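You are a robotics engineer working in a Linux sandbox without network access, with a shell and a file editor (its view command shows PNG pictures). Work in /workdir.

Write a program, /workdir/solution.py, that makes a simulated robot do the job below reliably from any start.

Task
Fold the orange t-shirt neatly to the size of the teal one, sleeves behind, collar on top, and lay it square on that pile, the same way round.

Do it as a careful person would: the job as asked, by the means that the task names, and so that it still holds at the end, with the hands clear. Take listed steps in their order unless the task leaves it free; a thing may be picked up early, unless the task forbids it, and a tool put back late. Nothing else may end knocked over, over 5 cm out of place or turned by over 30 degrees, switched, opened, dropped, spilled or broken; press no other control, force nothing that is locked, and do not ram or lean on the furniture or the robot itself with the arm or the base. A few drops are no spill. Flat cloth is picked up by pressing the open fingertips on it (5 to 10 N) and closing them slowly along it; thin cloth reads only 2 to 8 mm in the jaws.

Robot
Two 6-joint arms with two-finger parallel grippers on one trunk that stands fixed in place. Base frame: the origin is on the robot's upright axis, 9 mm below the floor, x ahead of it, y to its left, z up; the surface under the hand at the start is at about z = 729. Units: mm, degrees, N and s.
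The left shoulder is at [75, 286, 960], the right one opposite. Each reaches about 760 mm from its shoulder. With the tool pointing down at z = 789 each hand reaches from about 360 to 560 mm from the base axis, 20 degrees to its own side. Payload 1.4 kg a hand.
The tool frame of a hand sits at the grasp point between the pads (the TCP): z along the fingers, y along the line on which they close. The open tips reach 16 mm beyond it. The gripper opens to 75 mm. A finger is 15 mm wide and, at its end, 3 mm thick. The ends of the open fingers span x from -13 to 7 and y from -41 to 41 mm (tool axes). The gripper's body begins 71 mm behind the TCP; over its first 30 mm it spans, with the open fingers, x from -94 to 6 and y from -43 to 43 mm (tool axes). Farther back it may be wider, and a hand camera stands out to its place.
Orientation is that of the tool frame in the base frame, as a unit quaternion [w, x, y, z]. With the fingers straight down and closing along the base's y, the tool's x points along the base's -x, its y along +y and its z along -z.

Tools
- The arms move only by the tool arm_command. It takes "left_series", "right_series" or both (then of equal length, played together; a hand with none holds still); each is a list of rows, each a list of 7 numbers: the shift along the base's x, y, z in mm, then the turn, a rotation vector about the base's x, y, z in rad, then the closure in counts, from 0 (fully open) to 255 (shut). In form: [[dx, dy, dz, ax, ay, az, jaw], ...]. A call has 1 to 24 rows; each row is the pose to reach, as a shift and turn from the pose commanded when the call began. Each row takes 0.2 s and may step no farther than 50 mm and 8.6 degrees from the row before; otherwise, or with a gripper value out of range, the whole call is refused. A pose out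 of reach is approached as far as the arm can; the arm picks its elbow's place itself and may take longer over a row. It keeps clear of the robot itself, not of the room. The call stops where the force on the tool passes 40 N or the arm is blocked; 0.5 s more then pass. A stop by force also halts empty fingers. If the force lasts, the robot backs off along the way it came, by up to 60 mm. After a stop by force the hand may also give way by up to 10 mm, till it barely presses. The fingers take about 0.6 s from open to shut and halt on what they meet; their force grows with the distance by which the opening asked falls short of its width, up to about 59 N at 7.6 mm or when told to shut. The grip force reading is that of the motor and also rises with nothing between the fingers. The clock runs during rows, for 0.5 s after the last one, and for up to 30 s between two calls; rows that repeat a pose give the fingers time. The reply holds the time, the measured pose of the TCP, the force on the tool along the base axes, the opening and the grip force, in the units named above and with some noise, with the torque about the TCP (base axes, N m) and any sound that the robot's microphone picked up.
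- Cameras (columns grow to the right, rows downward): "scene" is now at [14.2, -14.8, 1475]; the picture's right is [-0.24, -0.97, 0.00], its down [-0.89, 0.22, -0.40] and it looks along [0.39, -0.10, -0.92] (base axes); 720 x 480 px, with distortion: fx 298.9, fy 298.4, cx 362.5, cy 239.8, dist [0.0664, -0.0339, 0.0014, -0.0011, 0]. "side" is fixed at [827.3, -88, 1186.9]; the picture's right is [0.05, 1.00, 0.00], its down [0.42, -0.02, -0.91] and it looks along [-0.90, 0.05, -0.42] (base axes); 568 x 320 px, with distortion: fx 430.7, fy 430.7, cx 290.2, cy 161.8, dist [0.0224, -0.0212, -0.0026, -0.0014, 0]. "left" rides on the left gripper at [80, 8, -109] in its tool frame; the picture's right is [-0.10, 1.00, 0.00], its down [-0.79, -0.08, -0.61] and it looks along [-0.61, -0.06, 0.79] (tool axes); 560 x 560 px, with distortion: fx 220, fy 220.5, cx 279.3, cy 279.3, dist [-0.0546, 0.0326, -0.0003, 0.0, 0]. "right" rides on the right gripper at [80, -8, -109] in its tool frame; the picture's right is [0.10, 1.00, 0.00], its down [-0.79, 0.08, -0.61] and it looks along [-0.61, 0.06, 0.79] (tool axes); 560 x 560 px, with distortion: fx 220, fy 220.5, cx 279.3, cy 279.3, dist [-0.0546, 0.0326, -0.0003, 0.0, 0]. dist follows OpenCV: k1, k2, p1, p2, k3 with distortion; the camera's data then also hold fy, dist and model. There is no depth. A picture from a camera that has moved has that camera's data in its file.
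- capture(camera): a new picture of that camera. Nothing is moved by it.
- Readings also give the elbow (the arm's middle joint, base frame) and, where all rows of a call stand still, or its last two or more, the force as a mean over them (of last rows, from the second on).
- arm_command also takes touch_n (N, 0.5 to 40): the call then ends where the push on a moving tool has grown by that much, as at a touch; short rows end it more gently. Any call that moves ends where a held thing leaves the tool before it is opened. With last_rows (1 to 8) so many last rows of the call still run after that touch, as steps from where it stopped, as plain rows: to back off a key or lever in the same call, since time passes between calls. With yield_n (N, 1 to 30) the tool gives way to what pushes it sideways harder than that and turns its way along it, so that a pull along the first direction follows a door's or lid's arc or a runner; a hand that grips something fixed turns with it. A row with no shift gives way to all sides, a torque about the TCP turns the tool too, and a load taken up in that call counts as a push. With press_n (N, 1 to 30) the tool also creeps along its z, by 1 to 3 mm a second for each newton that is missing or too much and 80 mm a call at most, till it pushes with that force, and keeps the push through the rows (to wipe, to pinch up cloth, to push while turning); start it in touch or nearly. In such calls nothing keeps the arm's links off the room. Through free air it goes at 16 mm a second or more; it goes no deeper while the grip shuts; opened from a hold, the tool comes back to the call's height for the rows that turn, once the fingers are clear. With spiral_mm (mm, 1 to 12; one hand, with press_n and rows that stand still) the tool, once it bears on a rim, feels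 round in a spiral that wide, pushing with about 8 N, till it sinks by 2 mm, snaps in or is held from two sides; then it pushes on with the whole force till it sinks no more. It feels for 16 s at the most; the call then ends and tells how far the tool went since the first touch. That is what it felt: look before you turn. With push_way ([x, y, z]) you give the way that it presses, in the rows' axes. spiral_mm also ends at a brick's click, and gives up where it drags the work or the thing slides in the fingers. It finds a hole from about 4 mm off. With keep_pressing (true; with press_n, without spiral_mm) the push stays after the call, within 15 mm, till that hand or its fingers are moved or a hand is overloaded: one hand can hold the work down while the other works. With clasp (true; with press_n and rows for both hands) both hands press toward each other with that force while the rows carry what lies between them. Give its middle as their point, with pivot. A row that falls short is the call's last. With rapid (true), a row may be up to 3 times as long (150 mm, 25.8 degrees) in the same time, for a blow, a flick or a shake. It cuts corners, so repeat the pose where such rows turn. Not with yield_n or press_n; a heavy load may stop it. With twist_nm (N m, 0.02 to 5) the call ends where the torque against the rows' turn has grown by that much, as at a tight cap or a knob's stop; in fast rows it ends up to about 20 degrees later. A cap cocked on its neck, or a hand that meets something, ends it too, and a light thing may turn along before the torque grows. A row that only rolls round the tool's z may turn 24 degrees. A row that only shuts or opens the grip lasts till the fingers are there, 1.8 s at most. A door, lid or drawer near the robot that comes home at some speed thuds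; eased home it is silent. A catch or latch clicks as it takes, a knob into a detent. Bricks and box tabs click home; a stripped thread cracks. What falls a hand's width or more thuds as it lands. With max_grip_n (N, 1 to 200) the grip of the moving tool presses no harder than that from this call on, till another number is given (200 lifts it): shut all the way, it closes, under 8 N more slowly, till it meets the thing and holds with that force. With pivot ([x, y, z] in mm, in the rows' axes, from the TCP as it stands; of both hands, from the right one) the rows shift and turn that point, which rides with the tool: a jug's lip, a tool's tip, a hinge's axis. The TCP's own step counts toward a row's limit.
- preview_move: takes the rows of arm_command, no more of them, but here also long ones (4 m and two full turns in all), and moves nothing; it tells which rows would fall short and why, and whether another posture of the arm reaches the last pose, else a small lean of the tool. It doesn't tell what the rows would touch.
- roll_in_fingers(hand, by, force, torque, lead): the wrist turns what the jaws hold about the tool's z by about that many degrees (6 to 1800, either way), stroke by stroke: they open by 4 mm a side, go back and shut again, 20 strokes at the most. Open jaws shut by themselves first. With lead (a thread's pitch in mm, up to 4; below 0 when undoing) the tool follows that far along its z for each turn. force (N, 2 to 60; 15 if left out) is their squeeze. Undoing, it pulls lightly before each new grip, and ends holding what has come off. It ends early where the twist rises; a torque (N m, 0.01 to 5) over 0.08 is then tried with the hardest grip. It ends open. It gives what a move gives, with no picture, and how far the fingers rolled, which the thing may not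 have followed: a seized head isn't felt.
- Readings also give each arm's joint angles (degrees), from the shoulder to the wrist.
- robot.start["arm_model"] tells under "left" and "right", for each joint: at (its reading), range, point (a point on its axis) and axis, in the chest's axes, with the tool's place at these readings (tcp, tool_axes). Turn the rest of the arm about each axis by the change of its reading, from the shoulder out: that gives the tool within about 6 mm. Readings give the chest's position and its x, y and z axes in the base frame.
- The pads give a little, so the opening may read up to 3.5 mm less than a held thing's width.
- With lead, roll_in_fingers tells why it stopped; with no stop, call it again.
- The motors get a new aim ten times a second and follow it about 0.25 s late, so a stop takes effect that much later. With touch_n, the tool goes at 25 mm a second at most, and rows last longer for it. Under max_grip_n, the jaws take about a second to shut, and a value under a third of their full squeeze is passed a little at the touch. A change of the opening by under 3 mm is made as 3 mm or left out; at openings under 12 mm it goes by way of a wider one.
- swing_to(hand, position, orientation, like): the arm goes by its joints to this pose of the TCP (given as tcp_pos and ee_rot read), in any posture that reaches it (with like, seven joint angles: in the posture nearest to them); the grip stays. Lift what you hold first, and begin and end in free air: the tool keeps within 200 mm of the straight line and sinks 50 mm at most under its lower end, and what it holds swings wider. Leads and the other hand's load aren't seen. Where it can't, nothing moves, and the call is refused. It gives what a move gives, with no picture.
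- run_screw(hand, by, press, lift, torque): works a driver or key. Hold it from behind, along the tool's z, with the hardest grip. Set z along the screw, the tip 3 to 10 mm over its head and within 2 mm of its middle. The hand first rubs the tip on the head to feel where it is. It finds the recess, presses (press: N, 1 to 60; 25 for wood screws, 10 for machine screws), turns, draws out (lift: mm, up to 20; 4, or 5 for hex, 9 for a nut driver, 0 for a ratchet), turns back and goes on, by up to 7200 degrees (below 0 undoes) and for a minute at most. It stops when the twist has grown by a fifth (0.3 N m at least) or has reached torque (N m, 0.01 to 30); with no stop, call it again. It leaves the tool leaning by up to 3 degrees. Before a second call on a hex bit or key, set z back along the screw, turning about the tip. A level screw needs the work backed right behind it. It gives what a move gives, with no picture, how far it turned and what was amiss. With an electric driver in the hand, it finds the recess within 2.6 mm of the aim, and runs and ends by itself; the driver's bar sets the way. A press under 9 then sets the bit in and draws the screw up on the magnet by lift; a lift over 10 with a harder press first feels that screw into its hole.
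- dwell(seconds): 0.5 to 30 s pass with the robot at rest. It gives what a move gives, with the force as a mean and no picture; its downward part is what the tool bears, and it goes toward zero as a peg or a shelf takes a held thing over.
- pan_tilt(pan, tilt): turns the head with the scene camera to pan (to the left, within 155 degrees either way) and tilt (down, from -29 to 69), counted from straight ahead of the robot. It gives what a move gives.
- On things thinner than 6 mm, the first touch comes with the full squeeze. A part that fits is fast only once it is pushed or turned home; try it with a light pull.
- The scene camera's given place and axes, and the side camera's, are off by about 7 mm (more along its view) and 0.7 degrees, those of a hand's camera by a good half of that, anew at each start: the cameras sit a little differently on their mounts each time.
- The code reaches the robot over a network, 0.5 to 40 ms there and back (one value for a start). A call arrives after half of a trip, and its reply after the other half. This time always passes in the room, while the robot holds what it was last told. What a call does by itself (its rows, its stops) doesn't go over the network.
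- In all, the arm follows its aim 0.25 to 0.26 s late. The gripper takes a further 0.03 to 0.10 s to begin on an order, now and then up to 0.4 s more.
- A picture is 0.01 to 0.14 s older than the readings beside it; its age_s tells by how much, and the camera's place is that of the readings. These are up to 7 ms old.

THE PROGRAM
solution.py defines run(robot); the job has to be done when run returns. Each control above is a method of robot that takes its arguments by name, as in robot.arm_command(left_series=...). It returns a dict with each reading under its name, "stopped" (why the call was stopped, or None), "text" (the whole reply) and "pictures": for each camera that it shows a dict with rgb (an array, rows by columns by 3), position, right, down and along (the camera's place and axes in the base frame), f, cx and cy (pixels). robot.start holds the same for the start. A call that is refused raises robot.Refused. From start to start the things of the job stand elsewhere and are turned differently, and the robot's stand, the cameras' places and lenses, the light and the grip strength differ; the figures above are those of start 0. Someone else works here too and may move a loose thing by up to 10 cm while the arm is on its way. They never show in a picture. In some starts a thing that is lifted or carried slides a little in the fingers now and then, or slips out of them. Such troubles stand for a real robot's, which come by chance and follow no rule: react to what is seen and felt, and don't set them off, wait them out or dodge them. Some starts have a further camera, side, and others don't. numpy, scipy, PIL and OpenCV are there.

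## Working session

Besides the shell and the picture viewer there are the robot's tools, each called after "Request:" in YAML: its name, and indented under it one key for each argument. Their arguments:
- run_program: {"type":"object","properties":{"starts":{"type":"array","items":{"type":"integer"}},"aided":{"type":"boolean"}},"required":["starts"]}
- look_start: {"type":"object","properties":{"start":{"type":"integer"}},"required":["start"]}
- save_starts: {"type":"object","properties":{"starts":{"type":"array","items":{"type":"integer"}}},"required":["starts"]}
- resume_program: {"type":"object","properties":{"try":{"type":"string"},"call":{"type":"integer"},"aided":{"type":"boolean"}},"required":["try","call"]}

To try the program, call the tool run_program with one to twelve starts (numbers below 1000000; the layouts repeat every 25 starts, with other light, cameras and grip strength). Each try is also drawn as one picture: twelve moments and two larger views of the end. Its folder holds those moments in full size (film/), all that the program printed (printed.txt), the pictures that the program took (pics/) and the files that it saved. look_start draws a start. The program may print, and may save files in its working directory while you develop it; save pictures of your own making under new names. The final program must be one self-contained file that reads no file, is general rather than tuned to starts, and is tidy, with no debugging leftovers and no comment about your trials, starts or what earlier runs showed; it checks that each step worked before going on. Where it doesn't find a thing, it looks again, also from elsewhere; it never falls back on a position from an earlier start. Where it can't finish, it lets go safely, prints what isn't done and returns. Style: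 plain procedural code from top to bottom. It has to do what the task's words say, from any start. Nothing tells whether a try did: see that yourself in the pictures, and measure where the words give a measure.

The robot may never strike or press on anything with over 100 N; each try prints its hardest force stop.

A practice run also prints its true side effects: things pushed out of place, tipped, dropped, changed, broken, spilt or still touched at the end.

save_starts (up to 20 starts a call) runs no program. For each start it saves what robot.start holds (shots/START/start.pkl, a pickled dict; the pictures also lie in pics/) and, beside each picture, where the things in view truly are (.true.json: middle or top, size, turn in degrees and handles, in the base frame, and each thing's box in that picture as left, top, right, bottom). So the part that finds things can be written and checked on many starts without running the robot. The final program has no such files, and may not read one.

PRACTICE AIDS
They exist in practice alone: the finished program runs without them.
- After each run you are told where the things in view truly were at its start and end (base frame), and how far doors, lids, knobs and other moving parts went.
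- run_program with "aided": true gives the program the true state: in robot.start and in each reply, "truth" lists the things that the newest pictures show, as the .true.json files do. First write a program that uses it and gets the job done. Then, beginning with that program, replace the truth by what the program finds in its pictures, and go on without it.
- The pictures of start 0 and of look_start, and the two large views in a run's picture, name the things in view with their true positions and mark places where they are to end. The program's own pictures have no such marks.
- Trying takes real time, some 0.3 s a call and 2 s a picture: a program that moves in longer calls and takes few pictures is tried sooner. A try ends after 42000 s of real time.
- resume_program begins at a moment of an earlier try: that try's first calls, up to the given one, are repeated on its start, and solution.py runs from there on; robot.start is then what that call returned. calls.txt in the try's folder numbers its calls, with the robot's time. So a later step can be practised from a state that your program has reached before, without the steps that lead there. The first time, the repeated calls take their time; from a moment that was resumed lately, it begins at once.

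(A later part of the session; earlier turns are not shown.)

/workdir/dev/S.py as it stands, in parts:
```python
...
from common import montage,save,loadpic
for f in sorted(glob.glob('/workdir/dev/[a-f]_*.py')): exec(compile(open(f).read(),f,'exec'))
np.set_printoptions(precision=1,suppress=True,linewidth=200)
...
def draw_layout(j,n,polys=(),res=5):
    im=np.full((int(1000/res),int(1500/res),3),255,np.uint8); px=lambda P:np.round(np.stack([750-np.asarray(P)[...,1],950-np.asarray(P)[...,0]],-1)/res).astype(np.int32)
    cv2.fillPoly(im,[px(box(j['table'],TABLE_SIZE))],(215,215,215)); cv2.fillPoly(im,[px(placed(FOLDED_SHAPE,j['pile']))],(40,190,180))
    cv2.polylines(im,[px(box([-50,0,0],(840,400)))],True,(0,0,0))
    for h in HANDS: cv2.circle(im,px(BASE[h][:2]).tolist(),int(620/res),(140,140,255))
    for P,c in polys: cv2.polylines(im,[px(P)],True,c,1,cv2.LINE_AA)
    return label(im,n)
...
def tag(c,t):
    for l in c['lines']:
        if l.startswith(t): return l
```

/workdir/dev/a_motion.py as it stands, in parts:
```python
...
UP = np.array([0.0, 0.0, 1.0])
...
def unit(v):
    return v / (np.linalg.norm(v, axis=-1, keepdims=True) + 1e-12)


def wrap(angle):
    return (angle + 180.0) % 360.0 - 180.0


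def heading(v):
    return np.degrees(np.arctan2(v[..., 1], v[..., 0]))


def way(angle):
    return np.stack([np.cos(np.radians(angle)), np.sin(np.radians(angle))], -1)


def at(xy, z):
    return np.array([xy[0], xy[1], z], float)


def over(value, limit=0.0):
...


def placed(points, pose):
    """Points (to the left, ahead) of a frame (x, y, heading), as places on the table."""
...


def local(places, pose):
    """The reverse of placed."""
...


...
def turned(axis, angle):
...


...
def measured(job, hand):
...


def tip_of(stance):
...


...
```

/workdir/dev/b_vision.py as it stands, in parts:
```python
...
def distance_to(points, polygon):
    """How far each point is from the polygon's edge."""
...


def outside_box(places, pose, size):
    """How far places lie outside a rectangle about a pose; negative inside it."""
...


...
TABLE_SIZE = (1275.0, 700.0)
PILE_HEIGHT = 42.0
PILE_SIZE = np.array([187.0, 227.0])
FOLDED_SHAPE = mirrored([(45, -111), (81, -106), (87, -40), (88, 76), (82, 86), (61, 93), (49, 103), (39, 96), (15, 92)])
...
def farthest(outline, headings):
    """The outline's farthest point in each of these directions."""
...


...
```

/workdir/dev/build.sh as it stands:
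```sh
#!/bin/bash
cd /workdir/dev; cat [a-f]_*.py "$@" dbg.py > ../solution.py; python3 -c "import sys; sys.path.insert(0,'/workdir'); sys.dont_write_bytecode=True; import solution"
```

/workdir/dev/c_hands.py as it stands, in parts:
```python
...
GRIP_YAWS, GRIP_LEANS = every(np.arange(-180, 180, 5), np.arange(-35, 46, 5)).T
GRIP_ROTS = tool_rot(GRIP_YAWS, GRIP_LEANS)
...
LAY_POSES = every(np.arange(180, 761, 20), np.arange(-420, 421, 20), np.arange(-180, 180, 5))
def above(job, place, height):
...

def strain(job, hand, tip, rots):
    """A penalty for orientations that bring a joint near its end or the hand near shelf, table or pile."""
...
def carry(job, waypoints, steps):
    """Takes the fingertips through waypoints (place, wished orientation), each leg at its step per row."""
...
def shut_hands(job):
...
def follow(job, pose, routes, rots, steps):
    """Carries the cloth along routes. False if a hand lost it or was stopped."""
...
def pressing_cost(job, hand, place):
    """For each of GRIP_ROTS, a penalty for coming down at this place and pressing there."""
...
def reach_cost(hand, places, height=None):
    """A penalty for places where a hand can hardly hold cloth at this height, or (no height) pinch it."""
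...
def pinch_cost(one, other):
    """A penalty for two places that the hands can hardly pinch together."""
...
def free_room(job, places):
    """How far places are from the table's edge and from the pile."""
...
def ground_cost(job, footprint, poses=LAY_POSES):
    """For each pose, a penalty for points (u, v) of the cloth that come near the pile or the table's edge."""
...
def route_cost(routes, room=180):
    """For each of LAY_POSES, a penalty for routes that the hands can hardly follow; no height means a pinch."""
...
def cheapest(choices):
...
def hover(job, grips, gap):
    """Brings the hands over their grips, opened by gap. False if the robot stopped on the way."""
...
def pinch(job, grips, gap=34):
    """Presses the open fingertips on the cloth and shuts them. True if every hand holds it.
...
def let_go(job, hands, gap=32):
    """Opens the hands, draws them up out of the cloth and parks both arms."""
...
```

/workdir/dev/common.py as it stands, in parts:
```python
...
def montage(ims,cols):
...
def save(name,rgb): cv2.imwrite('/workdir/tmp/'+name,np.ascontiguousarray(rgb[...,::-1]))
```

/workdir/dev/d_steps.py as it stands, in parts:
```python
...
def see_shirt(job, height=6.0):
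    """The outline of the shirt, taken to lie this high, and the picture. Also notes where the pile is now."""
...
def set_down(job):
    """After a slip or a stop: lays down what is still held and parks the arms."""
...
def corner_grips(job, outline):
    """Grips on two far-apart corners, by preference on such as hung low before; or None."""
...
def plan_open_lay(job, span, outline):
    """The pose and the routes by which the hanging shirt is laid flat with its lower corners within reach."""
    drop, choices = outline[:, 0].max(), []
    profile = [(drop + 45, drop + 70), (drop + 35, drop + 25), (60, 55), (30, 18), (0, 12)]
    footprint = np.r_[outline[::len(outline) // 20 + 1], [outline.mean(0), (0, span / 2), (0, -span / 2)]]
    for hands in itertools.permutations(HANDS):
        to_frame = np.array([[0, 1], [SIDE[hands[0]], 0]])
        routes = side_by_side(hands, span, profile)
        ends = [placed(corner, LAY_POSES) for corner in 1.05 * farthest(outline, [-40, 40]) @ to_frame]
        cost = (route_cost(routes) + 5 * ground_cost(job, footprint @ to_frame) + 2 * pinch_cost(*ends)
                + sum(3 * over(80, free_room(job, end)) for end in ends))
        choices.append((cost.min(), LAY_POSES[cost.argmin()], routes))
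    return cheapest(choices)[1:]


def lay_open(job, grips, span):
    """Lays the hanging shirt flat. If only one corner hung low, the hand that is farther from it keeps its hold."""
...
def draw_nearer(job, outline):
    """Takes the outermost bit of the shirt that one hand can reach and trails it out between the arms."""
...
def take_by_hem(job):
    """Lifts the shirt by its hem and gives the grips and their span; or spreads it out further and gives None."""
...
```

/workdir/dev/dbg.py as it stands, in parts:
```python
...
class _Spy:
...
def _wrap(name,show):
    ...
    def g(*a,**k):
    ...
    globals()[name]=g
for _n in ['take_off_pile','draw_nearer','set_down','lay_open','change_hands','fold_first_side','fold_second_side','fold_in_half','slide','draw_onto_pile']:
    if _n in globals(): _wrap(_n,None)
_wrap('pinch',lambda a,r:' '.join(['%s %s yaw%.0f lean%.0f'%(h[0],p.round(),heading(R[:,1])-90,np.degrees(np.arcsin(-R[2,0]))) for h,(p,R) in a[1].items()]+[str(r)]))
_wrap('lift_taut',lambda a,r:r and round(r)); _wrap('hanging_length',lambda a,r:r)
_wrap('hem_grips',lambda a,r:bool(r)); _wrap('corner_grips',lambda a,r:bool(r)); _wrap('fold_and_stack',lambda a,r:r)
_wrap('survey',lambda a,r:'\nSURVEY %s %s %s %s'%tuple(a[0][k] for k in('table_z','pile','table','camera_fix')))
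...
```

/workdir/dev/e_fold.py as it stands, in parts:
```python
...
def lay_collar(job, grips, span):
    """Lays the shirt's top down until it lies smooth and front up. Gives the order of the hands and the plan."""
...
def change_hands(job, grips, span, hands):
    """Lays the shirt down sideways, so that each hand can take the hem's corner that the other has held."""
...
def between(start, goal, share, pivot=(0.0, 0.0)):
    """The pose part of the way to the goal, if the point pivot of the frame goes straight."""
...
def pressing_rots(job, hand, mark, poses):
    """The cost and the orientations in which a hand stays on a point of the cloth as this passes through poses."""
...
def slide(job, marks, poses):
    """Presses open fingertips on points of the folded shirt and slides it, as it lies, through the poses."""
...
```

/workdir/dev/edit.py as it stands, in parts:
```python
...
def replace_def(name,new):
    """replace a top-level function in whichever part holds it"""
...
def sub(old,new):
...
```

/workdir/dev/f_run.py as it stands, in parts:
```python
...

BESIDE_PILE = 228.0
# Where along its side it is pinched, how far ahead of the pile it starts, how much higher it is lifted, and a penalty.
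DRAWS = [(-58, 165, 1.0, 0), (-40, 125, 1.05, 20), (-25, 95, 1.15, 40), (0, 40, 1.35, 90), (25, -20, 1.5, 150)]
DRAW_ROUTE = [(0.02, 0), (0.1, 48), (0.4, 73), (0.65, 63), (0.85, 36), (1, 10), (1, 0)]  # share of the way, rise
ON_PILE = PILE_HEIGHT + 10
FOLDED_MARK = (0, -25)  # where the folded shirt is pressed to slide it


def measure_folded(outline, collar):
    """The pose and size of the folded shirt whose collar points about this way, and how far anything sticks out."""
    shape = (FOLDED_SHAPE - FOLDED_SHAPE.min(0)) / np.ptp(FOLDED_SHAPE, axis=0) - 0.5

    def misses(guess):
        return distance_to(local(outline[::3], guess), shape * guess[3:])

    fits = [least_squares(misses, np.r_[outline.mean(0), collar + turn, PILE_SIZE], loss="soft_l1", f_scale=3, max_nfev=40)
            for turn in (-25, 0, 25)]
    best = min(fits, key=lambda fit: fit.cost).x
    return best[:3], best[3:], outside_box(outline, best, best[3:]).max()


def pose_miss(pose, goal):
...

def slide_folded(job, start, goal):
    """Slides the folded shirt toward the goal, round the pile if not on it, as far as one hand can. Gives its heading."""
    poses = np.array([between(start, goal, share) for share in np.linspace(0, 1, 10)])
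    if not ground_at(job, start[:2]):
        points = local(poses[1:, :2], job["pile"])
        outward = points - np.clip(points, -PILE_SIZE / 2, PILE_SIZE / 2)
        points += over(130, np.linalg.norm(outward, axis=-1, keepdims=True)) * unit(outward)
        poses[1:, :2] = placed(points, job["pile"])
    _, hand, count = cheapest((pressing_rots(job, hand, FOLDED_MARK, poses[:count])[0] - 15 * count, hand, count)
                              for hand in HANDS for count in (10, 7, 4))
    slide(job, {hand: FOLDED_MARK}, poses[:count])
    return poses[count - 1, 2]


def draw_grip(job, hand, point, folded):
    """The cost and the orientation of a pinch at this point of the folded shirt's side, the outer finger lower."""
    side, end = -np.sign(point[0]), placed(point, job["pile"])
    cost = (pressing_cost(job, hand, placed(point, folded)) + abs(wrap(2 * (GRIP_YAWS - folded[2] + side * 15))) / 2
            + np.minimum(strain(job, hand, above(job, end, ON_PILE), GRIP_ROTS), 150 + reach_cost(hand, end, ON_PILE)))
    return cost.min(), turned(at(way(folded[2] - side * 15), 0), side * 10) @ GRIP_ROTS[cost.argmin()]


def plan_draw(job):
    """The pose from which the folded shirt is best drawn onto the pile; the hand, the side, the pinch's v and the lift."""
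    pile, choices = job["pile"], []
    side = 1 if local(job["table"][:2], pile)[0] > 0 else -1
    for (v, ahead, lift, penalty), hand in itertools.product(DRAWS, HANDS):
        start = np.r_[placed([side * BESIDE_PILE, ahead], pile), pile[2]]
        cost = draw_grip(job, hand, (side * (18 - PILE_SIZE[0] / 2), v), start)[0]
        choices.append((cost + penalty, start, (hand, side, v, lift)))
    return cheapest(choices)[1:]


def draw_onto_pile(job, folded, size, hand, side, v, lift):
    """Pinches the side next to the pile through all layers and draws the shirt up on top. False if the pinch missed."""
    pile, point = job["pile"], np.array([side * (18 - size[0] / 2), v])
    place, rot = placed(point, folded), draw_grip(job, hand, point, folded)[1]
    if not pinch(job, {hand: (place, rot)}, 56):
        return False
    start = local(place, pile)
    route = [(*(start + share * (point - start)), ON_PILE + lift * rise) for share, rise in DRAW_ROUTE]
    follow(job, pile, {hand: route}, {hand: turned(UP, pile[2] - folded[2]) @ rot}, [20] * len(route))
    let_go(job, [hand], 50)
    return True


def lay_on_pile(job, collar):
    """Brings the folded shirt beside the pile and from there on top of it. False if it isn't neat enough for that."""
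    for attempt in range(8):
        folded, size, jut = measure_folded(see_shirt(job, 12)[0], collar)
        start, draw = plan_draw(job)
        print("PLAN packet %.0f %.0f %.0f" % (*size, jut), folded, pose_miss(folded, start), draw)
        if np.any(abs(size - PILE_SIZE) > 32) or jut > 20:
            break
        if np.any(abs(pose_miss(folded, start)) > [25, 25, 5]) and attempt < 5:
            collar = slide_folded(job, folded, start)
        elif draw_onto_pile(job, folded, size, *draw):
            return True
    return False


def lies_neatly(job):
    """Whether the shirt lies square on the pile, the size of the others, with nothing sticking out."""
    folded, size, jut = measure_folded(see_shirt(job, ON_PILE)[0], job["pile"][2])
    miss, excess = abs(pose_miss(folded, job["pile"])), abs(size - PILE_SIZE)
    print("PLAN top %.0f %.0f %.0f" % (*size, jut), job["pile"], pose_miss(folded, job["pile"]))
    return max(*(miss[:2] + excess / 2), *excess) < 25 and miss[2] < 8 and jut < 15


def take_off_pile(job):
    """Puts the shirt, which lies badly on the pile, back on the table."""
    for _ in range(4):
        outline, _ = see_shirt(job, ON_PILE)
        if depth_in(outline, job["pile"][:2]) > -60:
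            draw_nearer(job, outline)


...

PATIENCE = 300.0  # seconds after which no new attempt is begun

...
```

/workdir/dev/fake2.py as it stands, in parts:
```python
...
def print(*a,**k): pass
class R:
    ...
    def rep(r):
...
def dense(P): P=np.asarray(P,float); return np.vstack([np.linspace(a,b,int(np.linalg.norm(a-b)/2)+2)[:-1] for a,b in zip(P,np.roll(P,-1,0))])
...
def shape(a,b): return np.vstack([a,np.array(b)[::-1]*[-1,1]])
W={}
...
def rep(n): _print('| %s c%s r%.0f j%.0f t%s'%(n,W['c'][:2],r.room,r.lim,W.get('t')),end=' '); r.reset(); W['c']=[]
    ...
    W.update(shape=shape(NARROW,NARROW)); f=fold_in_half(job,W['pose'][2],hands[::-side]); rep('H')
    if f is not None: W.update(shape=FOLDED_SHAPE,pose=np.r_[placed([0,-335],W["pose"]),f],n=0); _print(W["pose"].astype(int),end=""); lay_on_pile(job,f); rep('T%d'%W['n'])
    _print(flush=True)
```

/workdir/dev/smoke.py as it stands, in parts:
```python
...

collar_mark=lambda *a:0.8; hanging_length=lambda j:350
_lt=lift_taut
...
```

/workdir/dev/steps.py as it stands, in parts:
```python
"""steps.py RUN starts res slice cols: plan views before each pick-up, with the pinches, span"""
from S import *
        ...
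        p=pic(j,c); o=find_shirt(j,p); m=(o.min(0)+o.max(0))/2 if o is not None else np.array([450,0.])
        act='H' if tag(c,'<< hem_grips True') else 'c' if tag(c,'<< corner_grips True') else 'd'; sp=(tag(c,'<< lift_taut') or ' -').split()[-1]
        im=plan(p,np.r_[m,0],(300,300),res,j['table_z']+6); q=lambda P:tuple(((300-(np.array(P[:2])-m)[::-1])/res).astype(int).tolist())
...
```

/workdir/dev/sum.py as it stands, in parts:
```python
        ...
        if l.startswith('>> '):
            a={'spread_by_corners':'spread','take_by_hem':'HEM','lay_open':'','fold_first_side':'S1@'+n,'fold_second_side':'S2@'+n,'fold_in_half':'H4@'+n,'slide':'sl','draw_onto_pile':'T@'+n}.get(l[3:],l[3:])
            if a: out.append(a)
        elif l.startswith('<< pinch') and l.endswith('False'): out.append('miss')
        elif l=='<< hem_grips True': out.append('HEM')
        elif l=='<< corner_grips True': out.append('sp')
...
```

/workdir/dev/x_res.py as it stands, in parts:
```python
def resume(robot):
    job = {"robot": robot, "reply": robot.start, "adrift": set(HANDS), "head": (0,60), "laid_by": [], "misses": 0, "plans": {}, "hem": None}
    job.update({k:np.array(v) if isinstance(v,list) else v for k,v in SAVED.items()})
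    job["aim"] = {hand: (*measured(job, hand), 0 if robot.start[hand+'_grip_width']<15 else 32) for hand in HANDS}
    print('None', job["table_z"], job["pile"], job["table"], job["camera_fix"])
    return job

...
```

View /workdir/tmp/m.png

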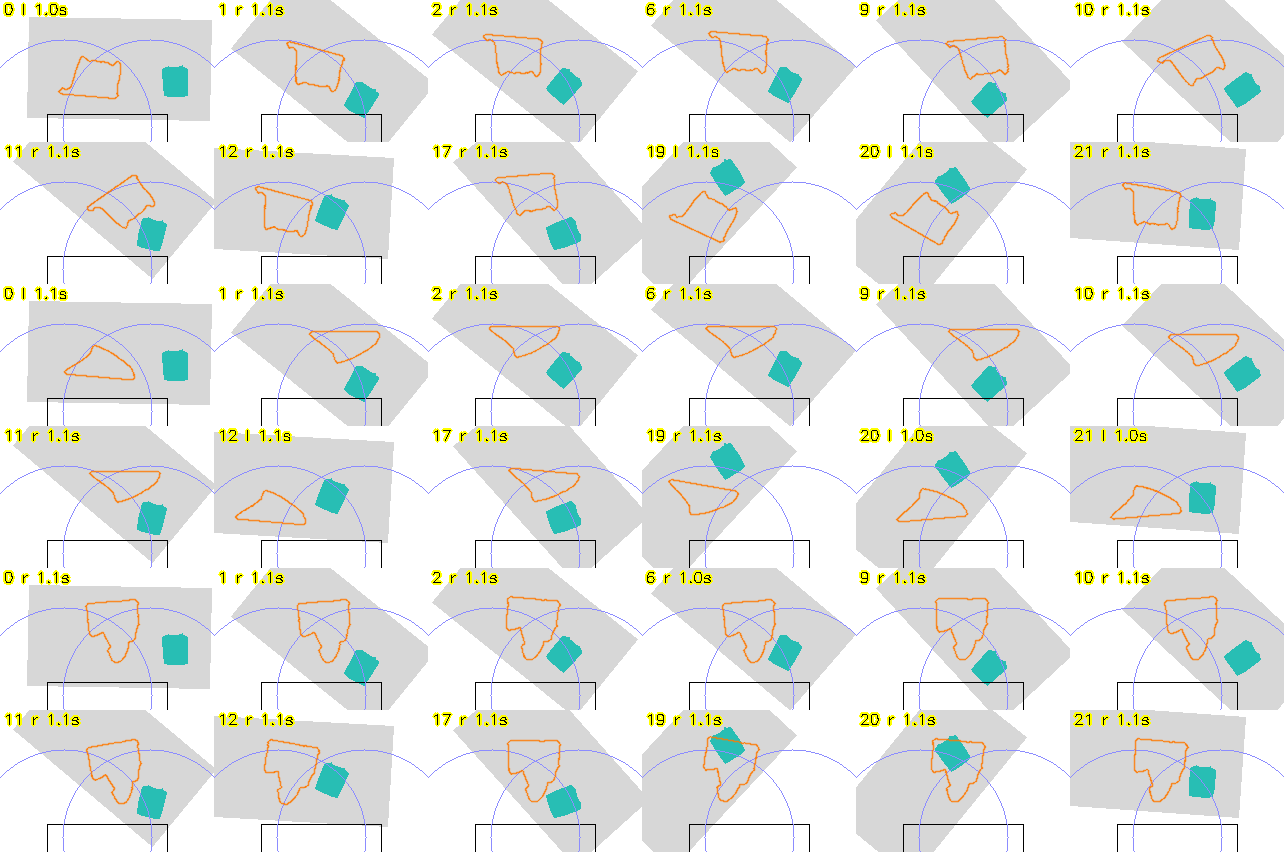

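```bash
cd /workdir/dev; cat > /tmp/e4.py <<'EOF'
import sys; sys.path.insert(0,'/workdir/dev')
from edit import *
sub('''        ends = [placed(corner, LAY_POSES) for corner in 1.05 * farthest(outline, [-40, 40]) @ to_frame]
        cost = (route_cost(routes) + 5 * ground_cost(job, footprint @ to_frame) + 2 * pinch_cost(*ends)
                + sum(3 * over(80, free_room(job, end)) for end in ends))
''','''        corners = 1.05 * farthest(outline, [-40, 40]) @ to_frame
        cost = (route_cost(routes) + 8 * ground_cost(job, footprint @ to_frame)
                + 2 * route_cost({hands[int(u < 0)]: [(u, v)] for u, v in corners})
                + sum(3 * over(80, free_room(job, placed(corner, LAY_POSES))) for corner in corners))
''')
s=open('/workdir/dev/f_run.py').read()
a=s.index('BESIDE_PILE = '); b=s.index('def measure_folded')
s=s[:a]+'''BESIDE_PILE = 228.0
# Where along its side it is pinched, how far ahead of the pile it starts, and a penalty for the creases that leaves.
DRAWS = [(-58, 165, 0), (-45, 130, 50), (-25, 95, 150), (0, 40, 300), (25, -20, 400)]
DRAW_ROUTE = [(0.03, 50), (0.14, 100), (0.35, 112), (0.6, 106), (0.85, 84), (1, 64)]  # share of the way, height
ON_PILE = PILE_HEIGHT + 10
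FOLDED_MARK = (0, -25)  # where the folded shirt is pressed to slide it
PATS = [(-45, -80), (-15, -80), (15, -80), (45, -80)]


'''+s[b:]
open('/workdir/dev/f_run.py','w').write(s)
sub('''        return distance_to(local(outline[::3], guess), shape * guess[3:])
''','''        return np.r_[distance_to(local(outline[::3], guess), shape * guess[3:]), 20 * over(abs(guess[2] - collar), 35)]
''')
replace_def('slide_folded','''
def slide_folded(job, start, goal):
    """Slides the folded shirt round the pile toward the goal, as far as one hand can. Gives its heading."""
    poses = np.array([between(start, goal, share) for share in np.linspace(0, 1, 13)])
    first, last = (local(pose[:2], job["pile"])[::-1] for pose in (start, goal))
    radii = np.linspace(np.linalg.norm(first), np.linalg.norm(last), len(poses))
    points = radii[:, None] * way(np.linspace(heading(first), heading(last), len(poses)))[:, ::-1]
    outward = points - np.clip(points, -PILE_SIZE / 2, PILE_SIZE / 2)
    points += over(130, np.linalg.norm(outward, axis=-1, keepdims=True)) * unit(outward)
    poses[1:, :2] = placed(points[1:], job["pile"])
    _, hand, count = cheapest((pressing_rots(job, hand, FOLDED_MARK, poses[:count])[0] - 12 * count, hand, count)
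                              for hand in HANDS for count in (13, 9, 5))
    slide(job, {hand: FOLDED_MARK}, poses[:count])
    return poses[count - 1, 2]
''')
replace_def('draw_grip','''
def draw_grip(job, hand, point, folded):
    """The cost and the orientation of a pinch at this point of the folded shirt's side, the outer finger lower."""
    side, start, end = -np.sign(point[0]), placed(point, folded), placed(point, job["pile"])
    cost = pressing_cost(job, hand, start) + abs(wrap(2 * (GRIP_YAWS - folded[2] + side * 15))) / 2
    for share, height in DRAW_ROUTE[-2:]:
        place = start + share * (end - start)
        cost += np.minimum(strain(job, hand, above(job, place, height), GRIP_ROTS), 150 + reach_cost(hand, place, height)) / 2
    return (cost.min() + 5 * over(215, end[0]),
            turned(at(way(folded[2] - side * 15), 0), side * 10) @ GRIP_ROTS[cost.argmin()])
''')
replace_def('plan_draw','''
def plan_draw(job):
    """The pose from which the folded shirt is best drawn onto the pile; the hand, the side and the pinch's v."""
    pile, choices = job["pile"], []
    roomy_side = np.sign(local(job["table"][:2], pile)[0])
    for (v, ahead, penalty), hand, side in itertools.product(DRAWS, HANDS, (1, -1)):
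        start = np.r_[placed([side * BESIDE_PILE, ahead], pile), pile[2]]
        overhang = over(outside_box(placed(FOLDED_SHAPE, start), job["table"], TABLE_SIZE).max() + 10)
        cost = (draw_grip(job, hand, (side * (18 - PILE_SIZE[0] / 2), v), start)[0] + 8 * overhang
                + min(pressing_cost(job, slider, placed(FOLDED_MARK, start)).min() for slider in HANDS) / 2)
        choices.append((cost + penalty + 100 * (side != roomy_side), start, (hand, side, v)))
    print("PLAN draw", [(int(c), d) for c, _, d in sorted(choices, key=lambda c: c[0])[:3]])
    return cheapest(choices)[1:]
''')
replace_def('draw_onto_pile','''
def draw_onto_pile(job, folded, size, hand, side, v):
    """Pinches the side next to the pile through all layers and draws the shirt up on top. False if the pinch missed."""
    pile, point, misses = job["pile"], np.array([side * (18 - size[0] / 2), v]), job["misses"]
    point[0] += side * 5 * min(misses, 3)
    place, rot = placed(point, folded), draw_grip(job, hand, point, folded)[1]
    if not pinch(job, {hand: (place, rot)}, 56):
        return False
    if job["reply"][hand + "_grip_width"] < 4.5 and misses < 2:
        job["misses"] = misses + 1
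        let_go(job, [hand], 56)
        return False
    start, end, rots = local(place, pile), point + [side * 5, 0], {hand: turned(UP, pile[2] - folded[2]) @ rot}
    route = [(*(start + share * (end - start)), height) for share, height in DRAW_ROUTE]
    if follow(job, pile, {hand: route}, rots, [9] * len(route)):
        short = end - local(tip_of(measured(job, hand))[:2], pile)
        print("PLAN short", short)
        follow(job, pile, {hand: [(*(end + short * over(1 - 6 / np.linalg.norm(short))), ON_PILE)]}, rots, [9])
    let_go(job, [hand], 50)
    return True


def pat_down(job):
    """Presses the fold flat with the open fingertips, where a hand can get at it."""
    pile = job["pile"]
    askew = abs(wrap(2 * (GRIP_YAWS - pile[2]))) / 2
    choices = []
    for hand in HANDS:
        places = [place for place in placed(PATS, pile) if (pressing_cost(job, hand, place) + askew).min() < 60 and place[0] > 215]
        cost = sum(pressing_cost(job, hand, place) - 200 for place in places) + 4 * askew
        choices.append((cost.min(), hand, places, GRIP_ROTS[cost.argmin()]))
    _, hand, places, rot = cheapest(choices)
    if places:
        if hover(job, {hand: (places[0], rot)}, 75):
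            carry(job, {hand: [(above(job, place, height), rot) for place in places for height in (100, 60, 40, 40, 100)]},
                  [40, 20, 8, 8, 25] * len(places))
        let_go(job, [hand], 75)
''')
sub('''        elif draw_onto_pile(job, folded, size, *draw):
            return True''','''        elif draw_onto_pile(job, folded, size, *draw):
            pat_down(job)
            return True''')
sub('for attempt in range(8):','for attempt in range(10):')
replace_def('lies_neatly','''
def lies_neatly(job):
    """Whether the shirt lies square on the pile, the size of the others, with nothing sticking out."""
    outline, picture = see_shirt(job, ON_PILE)
    folded, size, jut = measure_folded(outline, job["pile"][2])
    slant = abs(local(picture["position"][:2], job["pile"])) / (picture["position"][2] - job["table_z"])
    miss, excess = abs(pose_miss(folded, job["pile"])), abs(size - 12 * slant - PILE_SIZE)
    print("PLAN top %.0f %.0f %.0f" % (*size, jut), job["pile"], pose_miss(folded, job["pile"]))
    return max(*(miss[:2] + excess / 2), *excess) < 25 and miss[2] < 8 and jut < 15
''')
replace_def('take_off_pile','''
def take_off_pile(job):
    """Puts the shirt, which lies badly on the pile, back on the table."""
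    for _ in range(4):
        if not shut_hands(job):
            draw_nearer(job, see_shirt(job, ON_PILE)[0])
''')
EOF
python3 /tmp/e4.py; cat > t1.py <<'EOF'
from S import *
L=pickle.load(open('layouts.pkl','rb')); ims=[]
for n in range(25):
    j=L[n]; print(n,end=' '); s,d=plan_draw(j)
    if n in (1,8,9,10,11,13,14,15,16,19,20,24): ims.append(draw_layout(j,n,[(placed(FOLDED_SHAPE,s),(255,120,0))],res=7))
save('m.png',montage(ims,6))
EOF
python3 t1.py | tr -d "'" | sed 's/PLAN draw//; s/, /,/g'
```

```text
0  [(0,(right,1,-58)),(50,(right,1,-45)),(150,(right,1,-25))]
1  [(102,(right,-1,-58)),(152,(right,-1,-45)),(199,(right,1,-45))]
2  [(7,(right,1,-58)),(53,(right,1,-45)),(63,(left,1,-58))]
3  [(2,(right,1,-58)),(52,(right,1,-45)),(119,(right,-1,-58))]
4  [(26,(right,1,-58)),(68,(right,1,-45)),(162,(right,1,-25))]
5  [(0,(right,1,-58)),(50,(right,1,-45)),(114,(right,-1,-58))]
6  [(4,(right,1,-58)),(51,(right,1,-45)),(63,(left,1,-58))]
7  [(1,(right,1,-58)),(51,(right,1,-45)),(114,(right,-1,-58))]
8  [(656,(right,-1,-25)),(670,(right,-1,0)),(792,(right,-1,25))]
9  [(112,(right,-1,-58)),(300,(right,1,-25)),(308,(right,1,-45))]
10  [(2,(right,1,-58)),(50,(right,1,-45)),(100,(right,-1,-58))]
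11  [(5,(right,1,-58)),(55,(right,1,-45)),(151,(right,1,-25))]
12  [(51,(left,1,-58)),(82,(left,1,-45)),(102,(right,-1,-58))]
13  [(306,(right,-1,-25)),(310,(right,-1,-45)),(361,(right,-1,-58))]
14  [(5,(right,1,-58)),(59,(right,1,-45)),(159,(right,1,-25))]
15  [(40,(right,1,-58)),(90,(right,1,-45)),(192,(right,1,-25))]
16  [(317,(left,1,-45)),(446,(left,1,-25)),(654,(left,1,-58))]
17  [(0,(right,1,-58)),(50,(right,1,-45)),(150,(right,1,-25))]
18  [(24,(right,1,-58)),(67,(right,1,-45)),(157,(right,-1,-45))]
19  [(227,(left,1,-58)),(258,(left,1,-45)),(357,(left,1,-25))]
20  [(90,(left,1,-58)),(146,(left,1,-45)),(306,(left,1,-25))]
21  [(28,(right,1,-58)),(52,(left,1,-58)),(67,(right,1,-45))]
22  [(1,(right,1,-58)),(51,(right,1,-45)),(151,(right,1,-25))]
23  [(17,(right,1,-58)),(61,(right,1,-45)),(152,(right,1,-25))]
24  [(102,(right,-1,-58)),(154,(right,-1,-45)),(246,(right,1,-45))]
```

```bash
cd /workdir/dev; python3 - <<'EOF'
s=open('dbg.py').read()
s=s.replace("; _wrap('hanging_length',lambda a,r:r)","").replace("_wrap('hem_grips',lambda a,r:bool(r));","_wrap('lower_grips',lambda a,r:'HEM' if r[1] else 'low%d'%len(r[0]) if r[0] else 'None');").replace("'draw_onto_pile']","'draw_onto_pile','pat_down']")
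open('dbg.py','w').write(s)
s=open('sum.py').read()
s=s.replace("elif l=='<< hem_grips True': out.append('HEM')","elif l.startswith('<< lower_grips') and 'None' not in l: out.append(l.split()[-1])").replace("'slide':'sl',","'slide':'sl','pat_down':'',")
open('sum.py','w').write(s)
s=open('steps.py').read()
s=s.replace("'H' if tag(c,'<< hem_grips True') else","'H' if tag(c,'<< lower_grips HEM') else 'l' if tag(c,'<< lower_grips low') else")
open('steps.py','w').write(s)
s=open('smoke.py').read()
s=s[:s.index('collar_mark=lambda')]+'''collar_mark=lambda *a:0.8; hanging_outline=lambda j,s:pickle.load(open('hang_outlines.pkl','rb'))[0][1]
_lt=lift_taut
def lift_taut(*a): _lt(*a); return 290
r=R(); job=dict(L[0],robot=r,reply=r.rep(),aim=dict(r.p),adrift=set(),misses=0,keepers=[],down=None,plans={}); W.update(c=[],n=0,shape=shape(FULL,FULL),pose=np.array([720,0,0.]))
see_shirt=lambda job,h=0:(dense(placed(W["shape"],W["pose"])),{'position':np.array([14,0,1475.])})
o=see_shirt(job)[0]; g=corner_grips(job,o*.5+[200,0]); pinch(job,g); lay_open(job,g,lift_taut(job,g,480)); _print(shut_hands(job),job['down']); let_go(job,HANDS)
draw_nearer(job,o); h=shut_hands(job)[0]; W.update(shape=np.array([(30,0),(40,300),(0,420),(-40,300),(-30,0.)]),pose=np.r_[job['aim'][h][0][:2],job['down']]); _print(W['pose']); rep('trail'); take_by_hem(job); rep('low'); _print(shut_hands(job),job['keepers']); let_go(job,HANDS)
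W.update(shape=shape(FULL,FULL),pose=np.array([760,0,0.])); job['down']=180; hold=take_by_hem(job); _print({h:g[0] for h,g in hold[0].items()}); W['pose']=job['plans'][HANDS][2]
_print(lay_collar(job,*hold)); change_hands(job,*hold,HANDS); take_by_hem(job); set_down(job); take_off_pile(job); lies_neatly(job); _print('ok')
'''
open('smoke.py','w').write(s)
EOF
sed -i 's/"laid_by": \[\]/"keepers": []/; s/"hem": None/"down": None/' x_res.py; sed -i 's/\[0,-335\]/[0,-345]/' fake2.py; python3 smoke.py; ./f2.sh "[2,5,8,9,12,13,16,17,19,24,15,10]" | cut -c1-230
```

```text
[] -10.0
[ 573.8 -359.3  130. ]
| trail c[12, 724] r61 j4 t[10, 10] | low c[9] r122 j4 t[0] ['left'] [None, 'left']
{'left': array([346.1, 136.9]), 'right': array([ 346.1, -136.9])}
(('left', 'right'), 1, array([560., -40.,   0.]), array([280.,  60., -10.]))
ok





 left [-17. -17. -17.   4.  16.] [-17.7  93.9  10.8  39.1  18.6  -7.9] 12.23624962085892
 left [-17. -17. -17.   4.  16.] [-17.7  93.9  10.8  39.1  18.6  -7.9] 12.236249620859297
 left [-19. -19. -20.   0.  17.] [-18.9  95.4   8.4  42.3  27.3 -13.6] 18.678821795656418
 left [-19. -19. -20.   0.  17.] [-18.9  95.4   8.4  42.3  27.3 -13.6] 18.678821795656788
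 left [-26.] [  5.   75.1   2.3  59.4 -14.   14.4] -25.697882328016746
 left [-26.] [ -4.1  74.6   2.   66.3 -16.3  20.4] -25.971268522754425
 left [-26.] [ -9.5  75.5   1.7  60.7 -17.8  18.7] -26.272968948077267
 left [-27.] [ -9.5  75.4   1.   61.6 -17.8  18.7] -27.022843446916074
 left [-28.] [ 11.8  73.7  -0.2  77.2 -20.1  31.5] -28.193231447992602
 left [-29.  10.  13.  15.  15.] [-10.2  81.   -1.3  42.7   0.1  -0.1] -54.64192570122282
 left [-30.] [-7.2 77.3 -2.5 60.2  1.6 -1.6] -30.47614657231762
 left [-31.   7.   9.  11.  11.] [-15.7  81.4  -3.   44.    0.3  -0.2] -56.5551582594271
 left [-55.] [-10.2  92.  -26.6  69.6   0.1  -0.1] -54.64192570122282
 left [-57.] [-15.7  92.6 -28.6  71.    0.5  -0.5] -56.5551582594271
 right [-26.] [  9.5  75.5   1.7  60.8  17.8 -18.7] -26.29308747355184
 right [-26.] [  9.5  75.5   2.1  60.3  17.8 -18.7] -25.858111760276635
 right [-27.] [  9.5  75.4   1.5  61.   17.8 -18.7] -26.507458546207697
 right [-28.] [ -1.4  74.5   0.1  67.4  13.5 -16.7] -27.882877623172764
 right [-43. -34. -27.   7.   8.] [ 20.2  89.6 -15.4  70.1  16.6 135.7] -54.09546474402963
| S1 c[4] r32 j-26 t[0,28] | S2 c[8] r77 j6 t[0,28] | H c[44] r19 j4 t[36,59] [552 -54  25]| T1 c[] r397 j5 t[47] 
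| S1 c[4] r32 j-26 t[0,28] | S2 c[8] r77 j7 t[0,28] | H c[45] r21 j4 t[53,43] [563 -29   5]| T1 c[] r370 j4 t[35] 
| S1 c[4] r32 j-26 t[28,0] | S2 c[8] r77 j6 t[28,0] | H c[42] r21 j4 t[56,59] [603   9 355]| T1 c[] r353 j4 t[25] 
| S1 c[4] r32 j-27 t[0,28] | S2 c[8] r77 j6 t[0,28] | H c[45] r19 j5 t[53,47] [559 -40  10]| T1 c[] r391 j9 t[25] 
| S1 c[4] r40 j-26 t[21,21] | S2 c[13] r97 j4 t[14,28] | H c[70] r26 j4 t[41,49] [538 207 330]
| S1 c[4] r50 j-27 t[28,0] | S2 c[8] r77 j5 t[28,0] | H c[38] r20 j4 t[56,50] [592  94 335]| T1 c[] r285 j6 t[0] 
| S1 c[5] r19 j-28 t[14,42] | S2 c[8] r67 j4 t[14,35] | H c[70] r22 j5 t[47,47] [552 -74  25]| T1 c[] r404 j5 t[0] 
| S1 c[5] r19 j-43 t[14,63] | S2 c[14] r89 j4 t[14,21] | H c[82] r20 j4 t[36,40] [481  75 310]| T1 c[] r388 j4 t[45] 
| S1 c[5] r21 j-28 t[28,14] | S2 c[13] r81 j5 t[21,21] | H c[49] r22 j4 t[47,53] [552 174 335]| T1 c[] r189 j4 t[0] 
| S1 c[5] r23 j-30 t[42,14] | S2 c[8] r67 j4 t[35,14] | H c[39] r21 j6 t[56,47] [564 -17 340]| T1 c[] r310 j7 t[0] 
| S1 c[8] r32 j-55 t[21,21] | S2 c[8] r77 j4 t[21,7] | H c[41] r20 j5 t[50,47] [559 -19 349]| T1 c[] r339 j9 t[0] 
| S1 c[8] r43 j-57 t[28,14] | S2 c[8] r77 j5 t[35,7] | H c[41] r20 j5 t[50,47] [559 -19 350]| T1 c[] r325 j4 t[15] 
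| T1 c[] r320 j-20 t[30] 
| T1 c[] r320 j-20 t[30] 
 2 a 
 5 a 
 5 t | S1 c[23] r37 j4 t[0,18] | S2 c[20] r122 j6 t[20,0] | H c[35] r20 j6 t[63,36] [584  58 320]| T1 c[] r285 j6 t[0] 
 8 a 
 8 t | S1 c[23] r37 j5 t[0,0] | S2 c[31] r129 j6 t[0,25] | H c[44] r20 j4 t[36,59] [552 -54  25]| T1 c[] r397 j5 t[47] 
 9 a 
10 a 
12 a 
13 a 
13 t | S1 c[23] r37 j4 t[0,24] | S2 c[28] r65 j5 t[20,20] | H c[45] r19 j5 t[59,47] [565 -39   0]| T1 c[] r377 j4 t[35] 
15 a 
15 t | S1 c[23] r37 j4 t[18,0] | S2 c[16] r122 j10 t[0,20] | H c[35] r20 j5 t[36,56] [564 -78  40]| T1 c[] r406 j4 t[25] 
16 a 
16 t | S1 c[17] r60 j4 t[0,0] | S2 c[30] r64 j4 t[20,15] | H c[70] r26 j5 t[41,49] [538 207 330]
17 a 
19 a 
19 t | S1 c[24] r26 j4 t[0,7] | S2 c[47] r49 j4 t[27,25] | H c[68] r20 j5 t[43,27] [503  56 315]| T1 c[] r383 j4 t[45] 
24 a 
24 t | S1 c[23] r37 j4 t[18,0] | S2 c[47] r198 j5 t[20,30] | H c[45] r21 j4 t[47,53] [559 -20  10]| T1 c[] r384 j9 t[25] 
```

```bash
cd /workdir/dev; sed -i 's/^PATIENCE = 300.0/PATIENCE = 240.0/' f_run.py; sed -i "s/; jr.min()<-8 and _print([^;]*;/;/" fake2.py; ./build.sh x_res.py
```

```text
(no output)
```

Request:
run_program:
  starts: [302,305,308,309,310,312,313,315,316,317,319,324]
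  aided: true

```text
start 302: the program ran to its end; ended at 305 s after 156 calls; force stops 0; side effects: none; picture: runs/052_start302/film.png
truly, at the start (base frame, mm): orange t-shirt middle [523.0, 119.0, 758.0], its own corners (two of the hem, then the upper outer ends) [[490.0, 136.0, 729.0], [515.0, 96.0, 729.0], [512.0, 28.0, 729.0], [569.0, 202.0, 729.0]], the middle of its top edge [585.0, 99.0, 729.0], 21% lying open; folded teal t-shirt middle [357.0, -204.0, 759.0], turned -132.0 degrees; folded blue t-shirt middle [355.0, -203.0, 738.0], turned -135.0 degrees
truly, at the end (base frame, mm): orange t-shirt middle [338.0, -202.0, 783.0], its own corners (two of the hem, then the upper outer ends) [[410.0, -282.0, 783.0], [377.0, -299.0, 781.0], [375.0, -173.0, 780.0], [307.0, -215.0, 781.0]], the middle of its top edge [405.0, -283.0, 795.0], 24% lying open; folded teal t-shirt middle [357.0, -205.0, 759.0], turned -134.0 degrees; folded blue t-shirt middle [355.0, -204.0, 738.0], turned -136.0 degrees

start 305: the program ran to its end; ended at 246 s after 138 calls; force stops 0; side effects: none; picture: runs/052_start305/film.png
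truly, at the start (base frame, mm): orange t-shirt middle [486.0, 25.0, 741.0], its own corners (two of the hem, then the upper outer ends) [[449.0, 22.0, 713.0], [492.0, 2.0, 713.0], [528.0, -56.0, 712.0], [478.0, 120.0, 712.0]], the middle of its top edge [548.0, 43.0, 713.0], 21% lying open; folded teal t-shirt middle [432.0, -363.0, 742.0], turned -82.0 degrees; folded blue t-shirt middle [432.0, -357.0, 721.0], turned -84.0 degrees
truly, at the end (base frame, mm): orange t-shirt middle [550.0, -48.0, 717.0], its own corners (two of the hem, then the upper outer ends) [[364.0, 98.0, 713.0], [370.0, -188.0, 718.0], [624.0, -286.0, 714.0], [623.0, 189.0, 713.0]], the middle of its top edge [542.0, -45.0, 717.0], 68% lying open; folded teal t-shirt middle [432.0, -363.0, 742.0], turned -82.0 degrees; folded blue t-shirt middle [432.0, -357.0, 721.0], turned -84.0 degrees

start 308: the program ran to its end; ended at 257 s after 134 calls; force stops 0; side effects: none; picture: runs/052_start308/film.png
truly, at the start (base frame, mm): orange t-shirt middle [375.0, 40.0, 756.0], its own corners (two of the hem, then the upper outer ends) [[339.0, 30.0, 727.0], [385.0, 18.0, 727.0], [430.0, -33.0, 727.0], [351.0, 133.0, 727.0]], the middle of its top edge [434.0, 68.0, 727.0], 20% lying open; folded teal t-shirt middle [491.0, -379.0, 757.0], turned -75.0 degrees; folded blue t-shirt middle [490.0, -370.0, 736.0], turned -78.0 degrees
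truly, at the end (base frame, mm): orange t-shirt middle [473.0, -385.0, 779.0], its own corners (two of the hem, then the upper outer ends) [[530.0, -325.0, 778.0], [581.0, -394.0, 776.0], [470.0, -353.0, 773.0], [466.0, -405.0, 779.0]], the middle of its top edge [583.0, -370.0, 777.0], 28% lying open; folded teal t-shirt middle [491.0, -379.0, 757.0], turned -75.0 degrees; folded blue t-shirt middle [490.0, -370.0, 736.0], turned -78.0 degrees

start 309: the program ran to its end; ended at 284 s after 153 calls; force stops 0; side effects: none; picture: runs/052_start309/film.png
truly, at the start (base frame, mm): orange t-shirt middle [504.0, 80.0, 749.0], its own corners (two of the hem, then the upper outer ends) [[478.0, 106.0, 721.0], [489.0, 60.0, 721.0], [466.0, -3.0, 720.0], [573.0, 145.0, 720.0]], the middle of its top edge [557.0, 42.0, 721.0], 21% lying open; folded teal t-shirt middle [261.0, -183.0, 751.0], turned -136.0 degrees; folded blue t-shirt middle [262.0, -180.0, 729.0], turned -138.0 degrees
truly, at the end (base frame, mm): orange t-shirt middle [228.0, -459.0, 733.0], its own corners (two of the hem, then the upper outer ends) [[310.0, -495.0, 730.0], [298.0, -548.0, 731.0], [189.0, -443.0, 724.0], [216.0, -478.0, 730.0]], the middle of its top edge [317.0, -532.0, 736.0], 27% lying open; folded teal t-shirt middle [254.0, -211.0, 751.0], turned -131.0 degrees; folded blue t-shirt middle [260.0, -195.0, 729.0], turned -134.0 degrees

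start 310: the program ran to its end; ended at 243 s after 133 calls; force stops 0; side effects: none; picture: runs/052_start310/film.png
truly, at the start (base frame, mm): orange t-shirt middle [382.0, -192.0, 750.0], its own corners (two of the hem, then the upper outer ends) [[352.0, -171.0, 721.0], [371.0, -214.0, 721.0], [360.0, -281.0, 721.0], [439.0, -115.0, 721.0]], the middle of its top edge [441.0, -220.0, 721.0], 21% lying open; folded teal t-shirt middle [335.0, -465.0, 751.0], turned -145.0 degrees; folded blue t-shirt middle [335.0, -463.0, 730.0], turned -148.0 degrees
truly, at the end (base frame, mm): orange t-shirt middle [533.0, -147.0, 725.0], its own corners (two of the hem, then the upper outer ends) [[577.0, 61.0, 744.0], [725.0, -139.0, 729.0], [550.0, -332.0, 721.0], [319.0, -33.0, 725.0]], the middle of its top edge [382.0, -279.0, 726.0], 84% lying open; folded teal t-shirt middle [335.0, -465.0, 751.0], turned -145.0 degrees; folded blue t-shirt middle [335.0, -463.0, 730.0], turned -148.0 degrees

start 312: the program ran to its end; ended at 308 s after 157 calls; force stops 0; side effects: none; picture: runs/052_start312/film.png
truly, at the start (base frame, mm): orange t-shirt middle [381.0, 243.0, 757.0], its own corners (two of the hem, then the upper outer ends) [[348.0, 226.0, 729.0], [395.0, 223.0, 729.0], [450.0, 182.0, 728.0], [339.0, 329.0, 728.0]], the middle of its top edge [433.0, 282.0, 729.0], 20% lying open; folded teal t-shirt middle [473.0, -75.0, 758.0], turned -112.0 degrees; folded blue t-shirt middle [472.0, -69.0, 737.0], turned -115.0 degrees
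truly, at the end (base frame, mm): orange t-shirt middle [452.0, -89.0, 782.0], its own corners (two of the hem, then the upper outer ends) [[551.0, -100.0, 774.0], [537.0, -160.0, 789.0], [458.0, -39.0, 784.0], [445.0, -126.0, 793.0]], the middle of its top edge [549.0, -135.0, 792.0], 25% lying open

start 313: the program ran to its end; ended at 277 s after 170 calls; force stops 0; side effects: none; picture: runs/052_start313/film.png
truly, at the start (base frame, mm): orange t-shirt middle [502.0, 3.0, 751.0], its own corners (two of the hem, then the upper outer ends) [[478.0, 32.0, 723.0], [486.0, -15.0, 723.0], [458.0, -77.0, 722.0], [576.0, 63.0, 722.0]], the middle of its top edge [552.0, -39.0, 723.0], 21% lying open; folded teal t-shirt middle [207.0, -337.0, 752.0], turned -104.0 degrees; folded blue t-shirt middle [203.0, -335.0, 731.0], turned -106.0 degrees
truly, at the end (base frame, mm): orange t-shirt middle [432.0, -205.0, 736.0], its own corners (two of the hem, then the upper outer ends) [[311.0, -230.0, 733.0], [484.0, -443.0, 726.0], [436.0, -242.0, 728.0], [350.0, 14.0, 730.0]], the middle of its top edge [373.0, -131.0, 723.0], 44% lying open; folded teal t-shirt middle [207.0, -337.0, 752.0], turned -104.0 degrees; folded blue t-shirt middle [203.0, -335.0, 731.0], turned -106.0 degrees

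start 315: the program ran to its end; ended at 250 s after 147 calls; force stops 0; side effects: none; picture: runs/052_start315/film.png
truly, at the start (base frame, mm): orange t-shirt middle [540.0, 15.0, 757.0], its own corners (two of the hem, then the upper outer ends) [[505.0, 26.0, 728.0], [537.0, -10.0, 728.0], [546.0, -77.0, 728.0], [571.0, 105.0, 728.0]], the middle of its top edge [605.0, 6.0, 728.0], 21% lying open; folded teal t-shirt middle [270.0, -385.0, 758.0], turned -106.0 degrees; folded blue t-shirt middle [266.0, -383.0, 737.0], turned -108.0 degrees
truly, at the end (base frame, mm): orange t-shirt middle [584.0, -76.0, 734.0], its own corners (two of the hem, then the upper outer ends) [[680.0, 72.0, 756.0], [586.0, 9.0, 731.0], [316.0, -70.0, 732.0], [764.0, -221.0, 745.0]], the middle of its top edge [514.0, -236.0, 729.0], 71% lying open; folded teal t-shirt middle [270.0, -385.0, 758.0], turned -106.0 degrees; folded blue t-shirt middle [266.0, -383.0, 737.0], turned -108.0 degrees

start 316: the program ran to its end; ended at 279 s after 143 calls; force stops 0; side effects: none; picture: runs/052_start316/film.png
truly, at the start (base frame, mm): orange t-shirt middle [381.0, 139.0, 754.0], its own corners (two of the hem, then the upper outer ends) [[349.0, 122.0, 726.0], [396.0, 119.0, 726.0], [451.0, 79.0, 725.0], [338.0, 224.0, 725.0]], the middle of its top edge [433.0, 179.0, 726.0], 21% lying open
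truly, at the end (base frame, mm): orange t-shirt middle [668.0, -29.0, 776.0], its own corners (two of the hem, then the upper outer ends) [[795.0, 36.0, 768.0], [755.0, -1.0, 772.0], [654.0, 11.0, 778.0], [643.0, -75.0, 781.0]], the middle of its top edge [768.0, 8.0, 784.0], 24% lying open

start 317: the program ran to its end; ended at 262 s after 150 calls; force stops 0; side effects: none; picture: runs/052_start317/film.png
truly, at the start (base frame, mm): orange t-shirt middle [589.0, 38.0, 752.0], its own corners (two of the hem, then the upper outer ends) [[559.0, 59.0, 723.0], [580.0, 16.0, 723.0], [571.0, -51.0, 723.0], [643.0, 118.0, 723.0]], the middle of its top edge [649.0, 13.0, 723.0], 21% lying open; folded teal t-shirt middle [313.0, -201.0, 753.0], turned -160.0 degrees; folded blue t-shirt middle [318.0, -193.0, 731.0], turned -163.0 degrees
truly, at the end (base frame, mm): orange t-shirt middle [492.0, -139.0, 739.0], its own corners (two of the hem, then the upper outer ends) [[484.0, -78.0, 752.0], [364.0, 60.0, 723.0], [464.0, -6.0, 723.0], [556.0, -338.0, 745.0]], the middle of its top edge [577.0, -180.0, 729.0], 37% lying open; folded teal t-shirt middle [313.0, -201.0, 753.0], turned -160.0 degrees; folded blue t-shirt middle [318.0, -193.0, 731.0], turned -163.0 degrees

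start 319: the program ran to its end; ended at 256 s after 143 calls; force stops 0; side effects: none; picture: runs/052_start319/film.png
truly, at the start (base frame, mm): orange t-shirt middle [436.0, 367.0, 741.0], its own corners (two of the hem, then the upper outer ends) [[419.0, 335.0, 712.0], [460.0, 359.0, 712.0], [527.0, 356.0, 712.0], [354.0, 415.0, 712.0]], the middle of its top edge [458.0, 429.0, 712.0], 21% lying open
truly, at the end (base frame, mm): orange t-shirt middle [421.0, 287.0, 715.0], its own corners (two of the hem, then the upper outer ends) [[187.0, 224.0, 676.0], [251.0, 485.0, 712.0], [555.0, 421.0, 712.0], [474.0, 95.0, 712.0]], the middle of its top edge [611.0, 237.0, 712.0], 92% lying open

start 324: the program ran to its end; ended at 271 s after 142 calls; force stops 0; side effects: none; picture: runs/052_start324/film.png
truly, at the start (base frame, mm): orange t-shirt middle [428.0, -93.0, 742.0], its own corners (two of the hem, then the upper outer ends) [[402.0, -67.0, 714.0], [413.0, -113.0, 714.0], [390.0, -176.0, 713.0], [497.0, -28.0, 713.0]], the middle of its top edge [480.0, -131.0, 714.0], 21% lying open; folded teal t-shirt middle [262.0, -382.0, 743.0], turned -126.0 degrees; folded blue t-shirt middle [266.0, -377.0, 722.0], turned -129.0 degrees
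truly, at the end (base frame, mm): orange t-shirt middle [368.0, -99.0, 719.0], its own corners (two of the hem, then the upper outer ends) [[581.0, -181.0, 720.0], [468.0, -317.0, 730.0], [401.0, -9.0, 741.0], [296.0, -54.0, 721.0]], the middle of its top edge [265.0, 37.0, 714.0], 54% lying open; folded teal t-shirt middle [262.0, -382.0, 743.0], turned -126.0 degrees; folded blue t-shirt middle [266.0, -377.0, 722.0], turned -129.0 degrees
```

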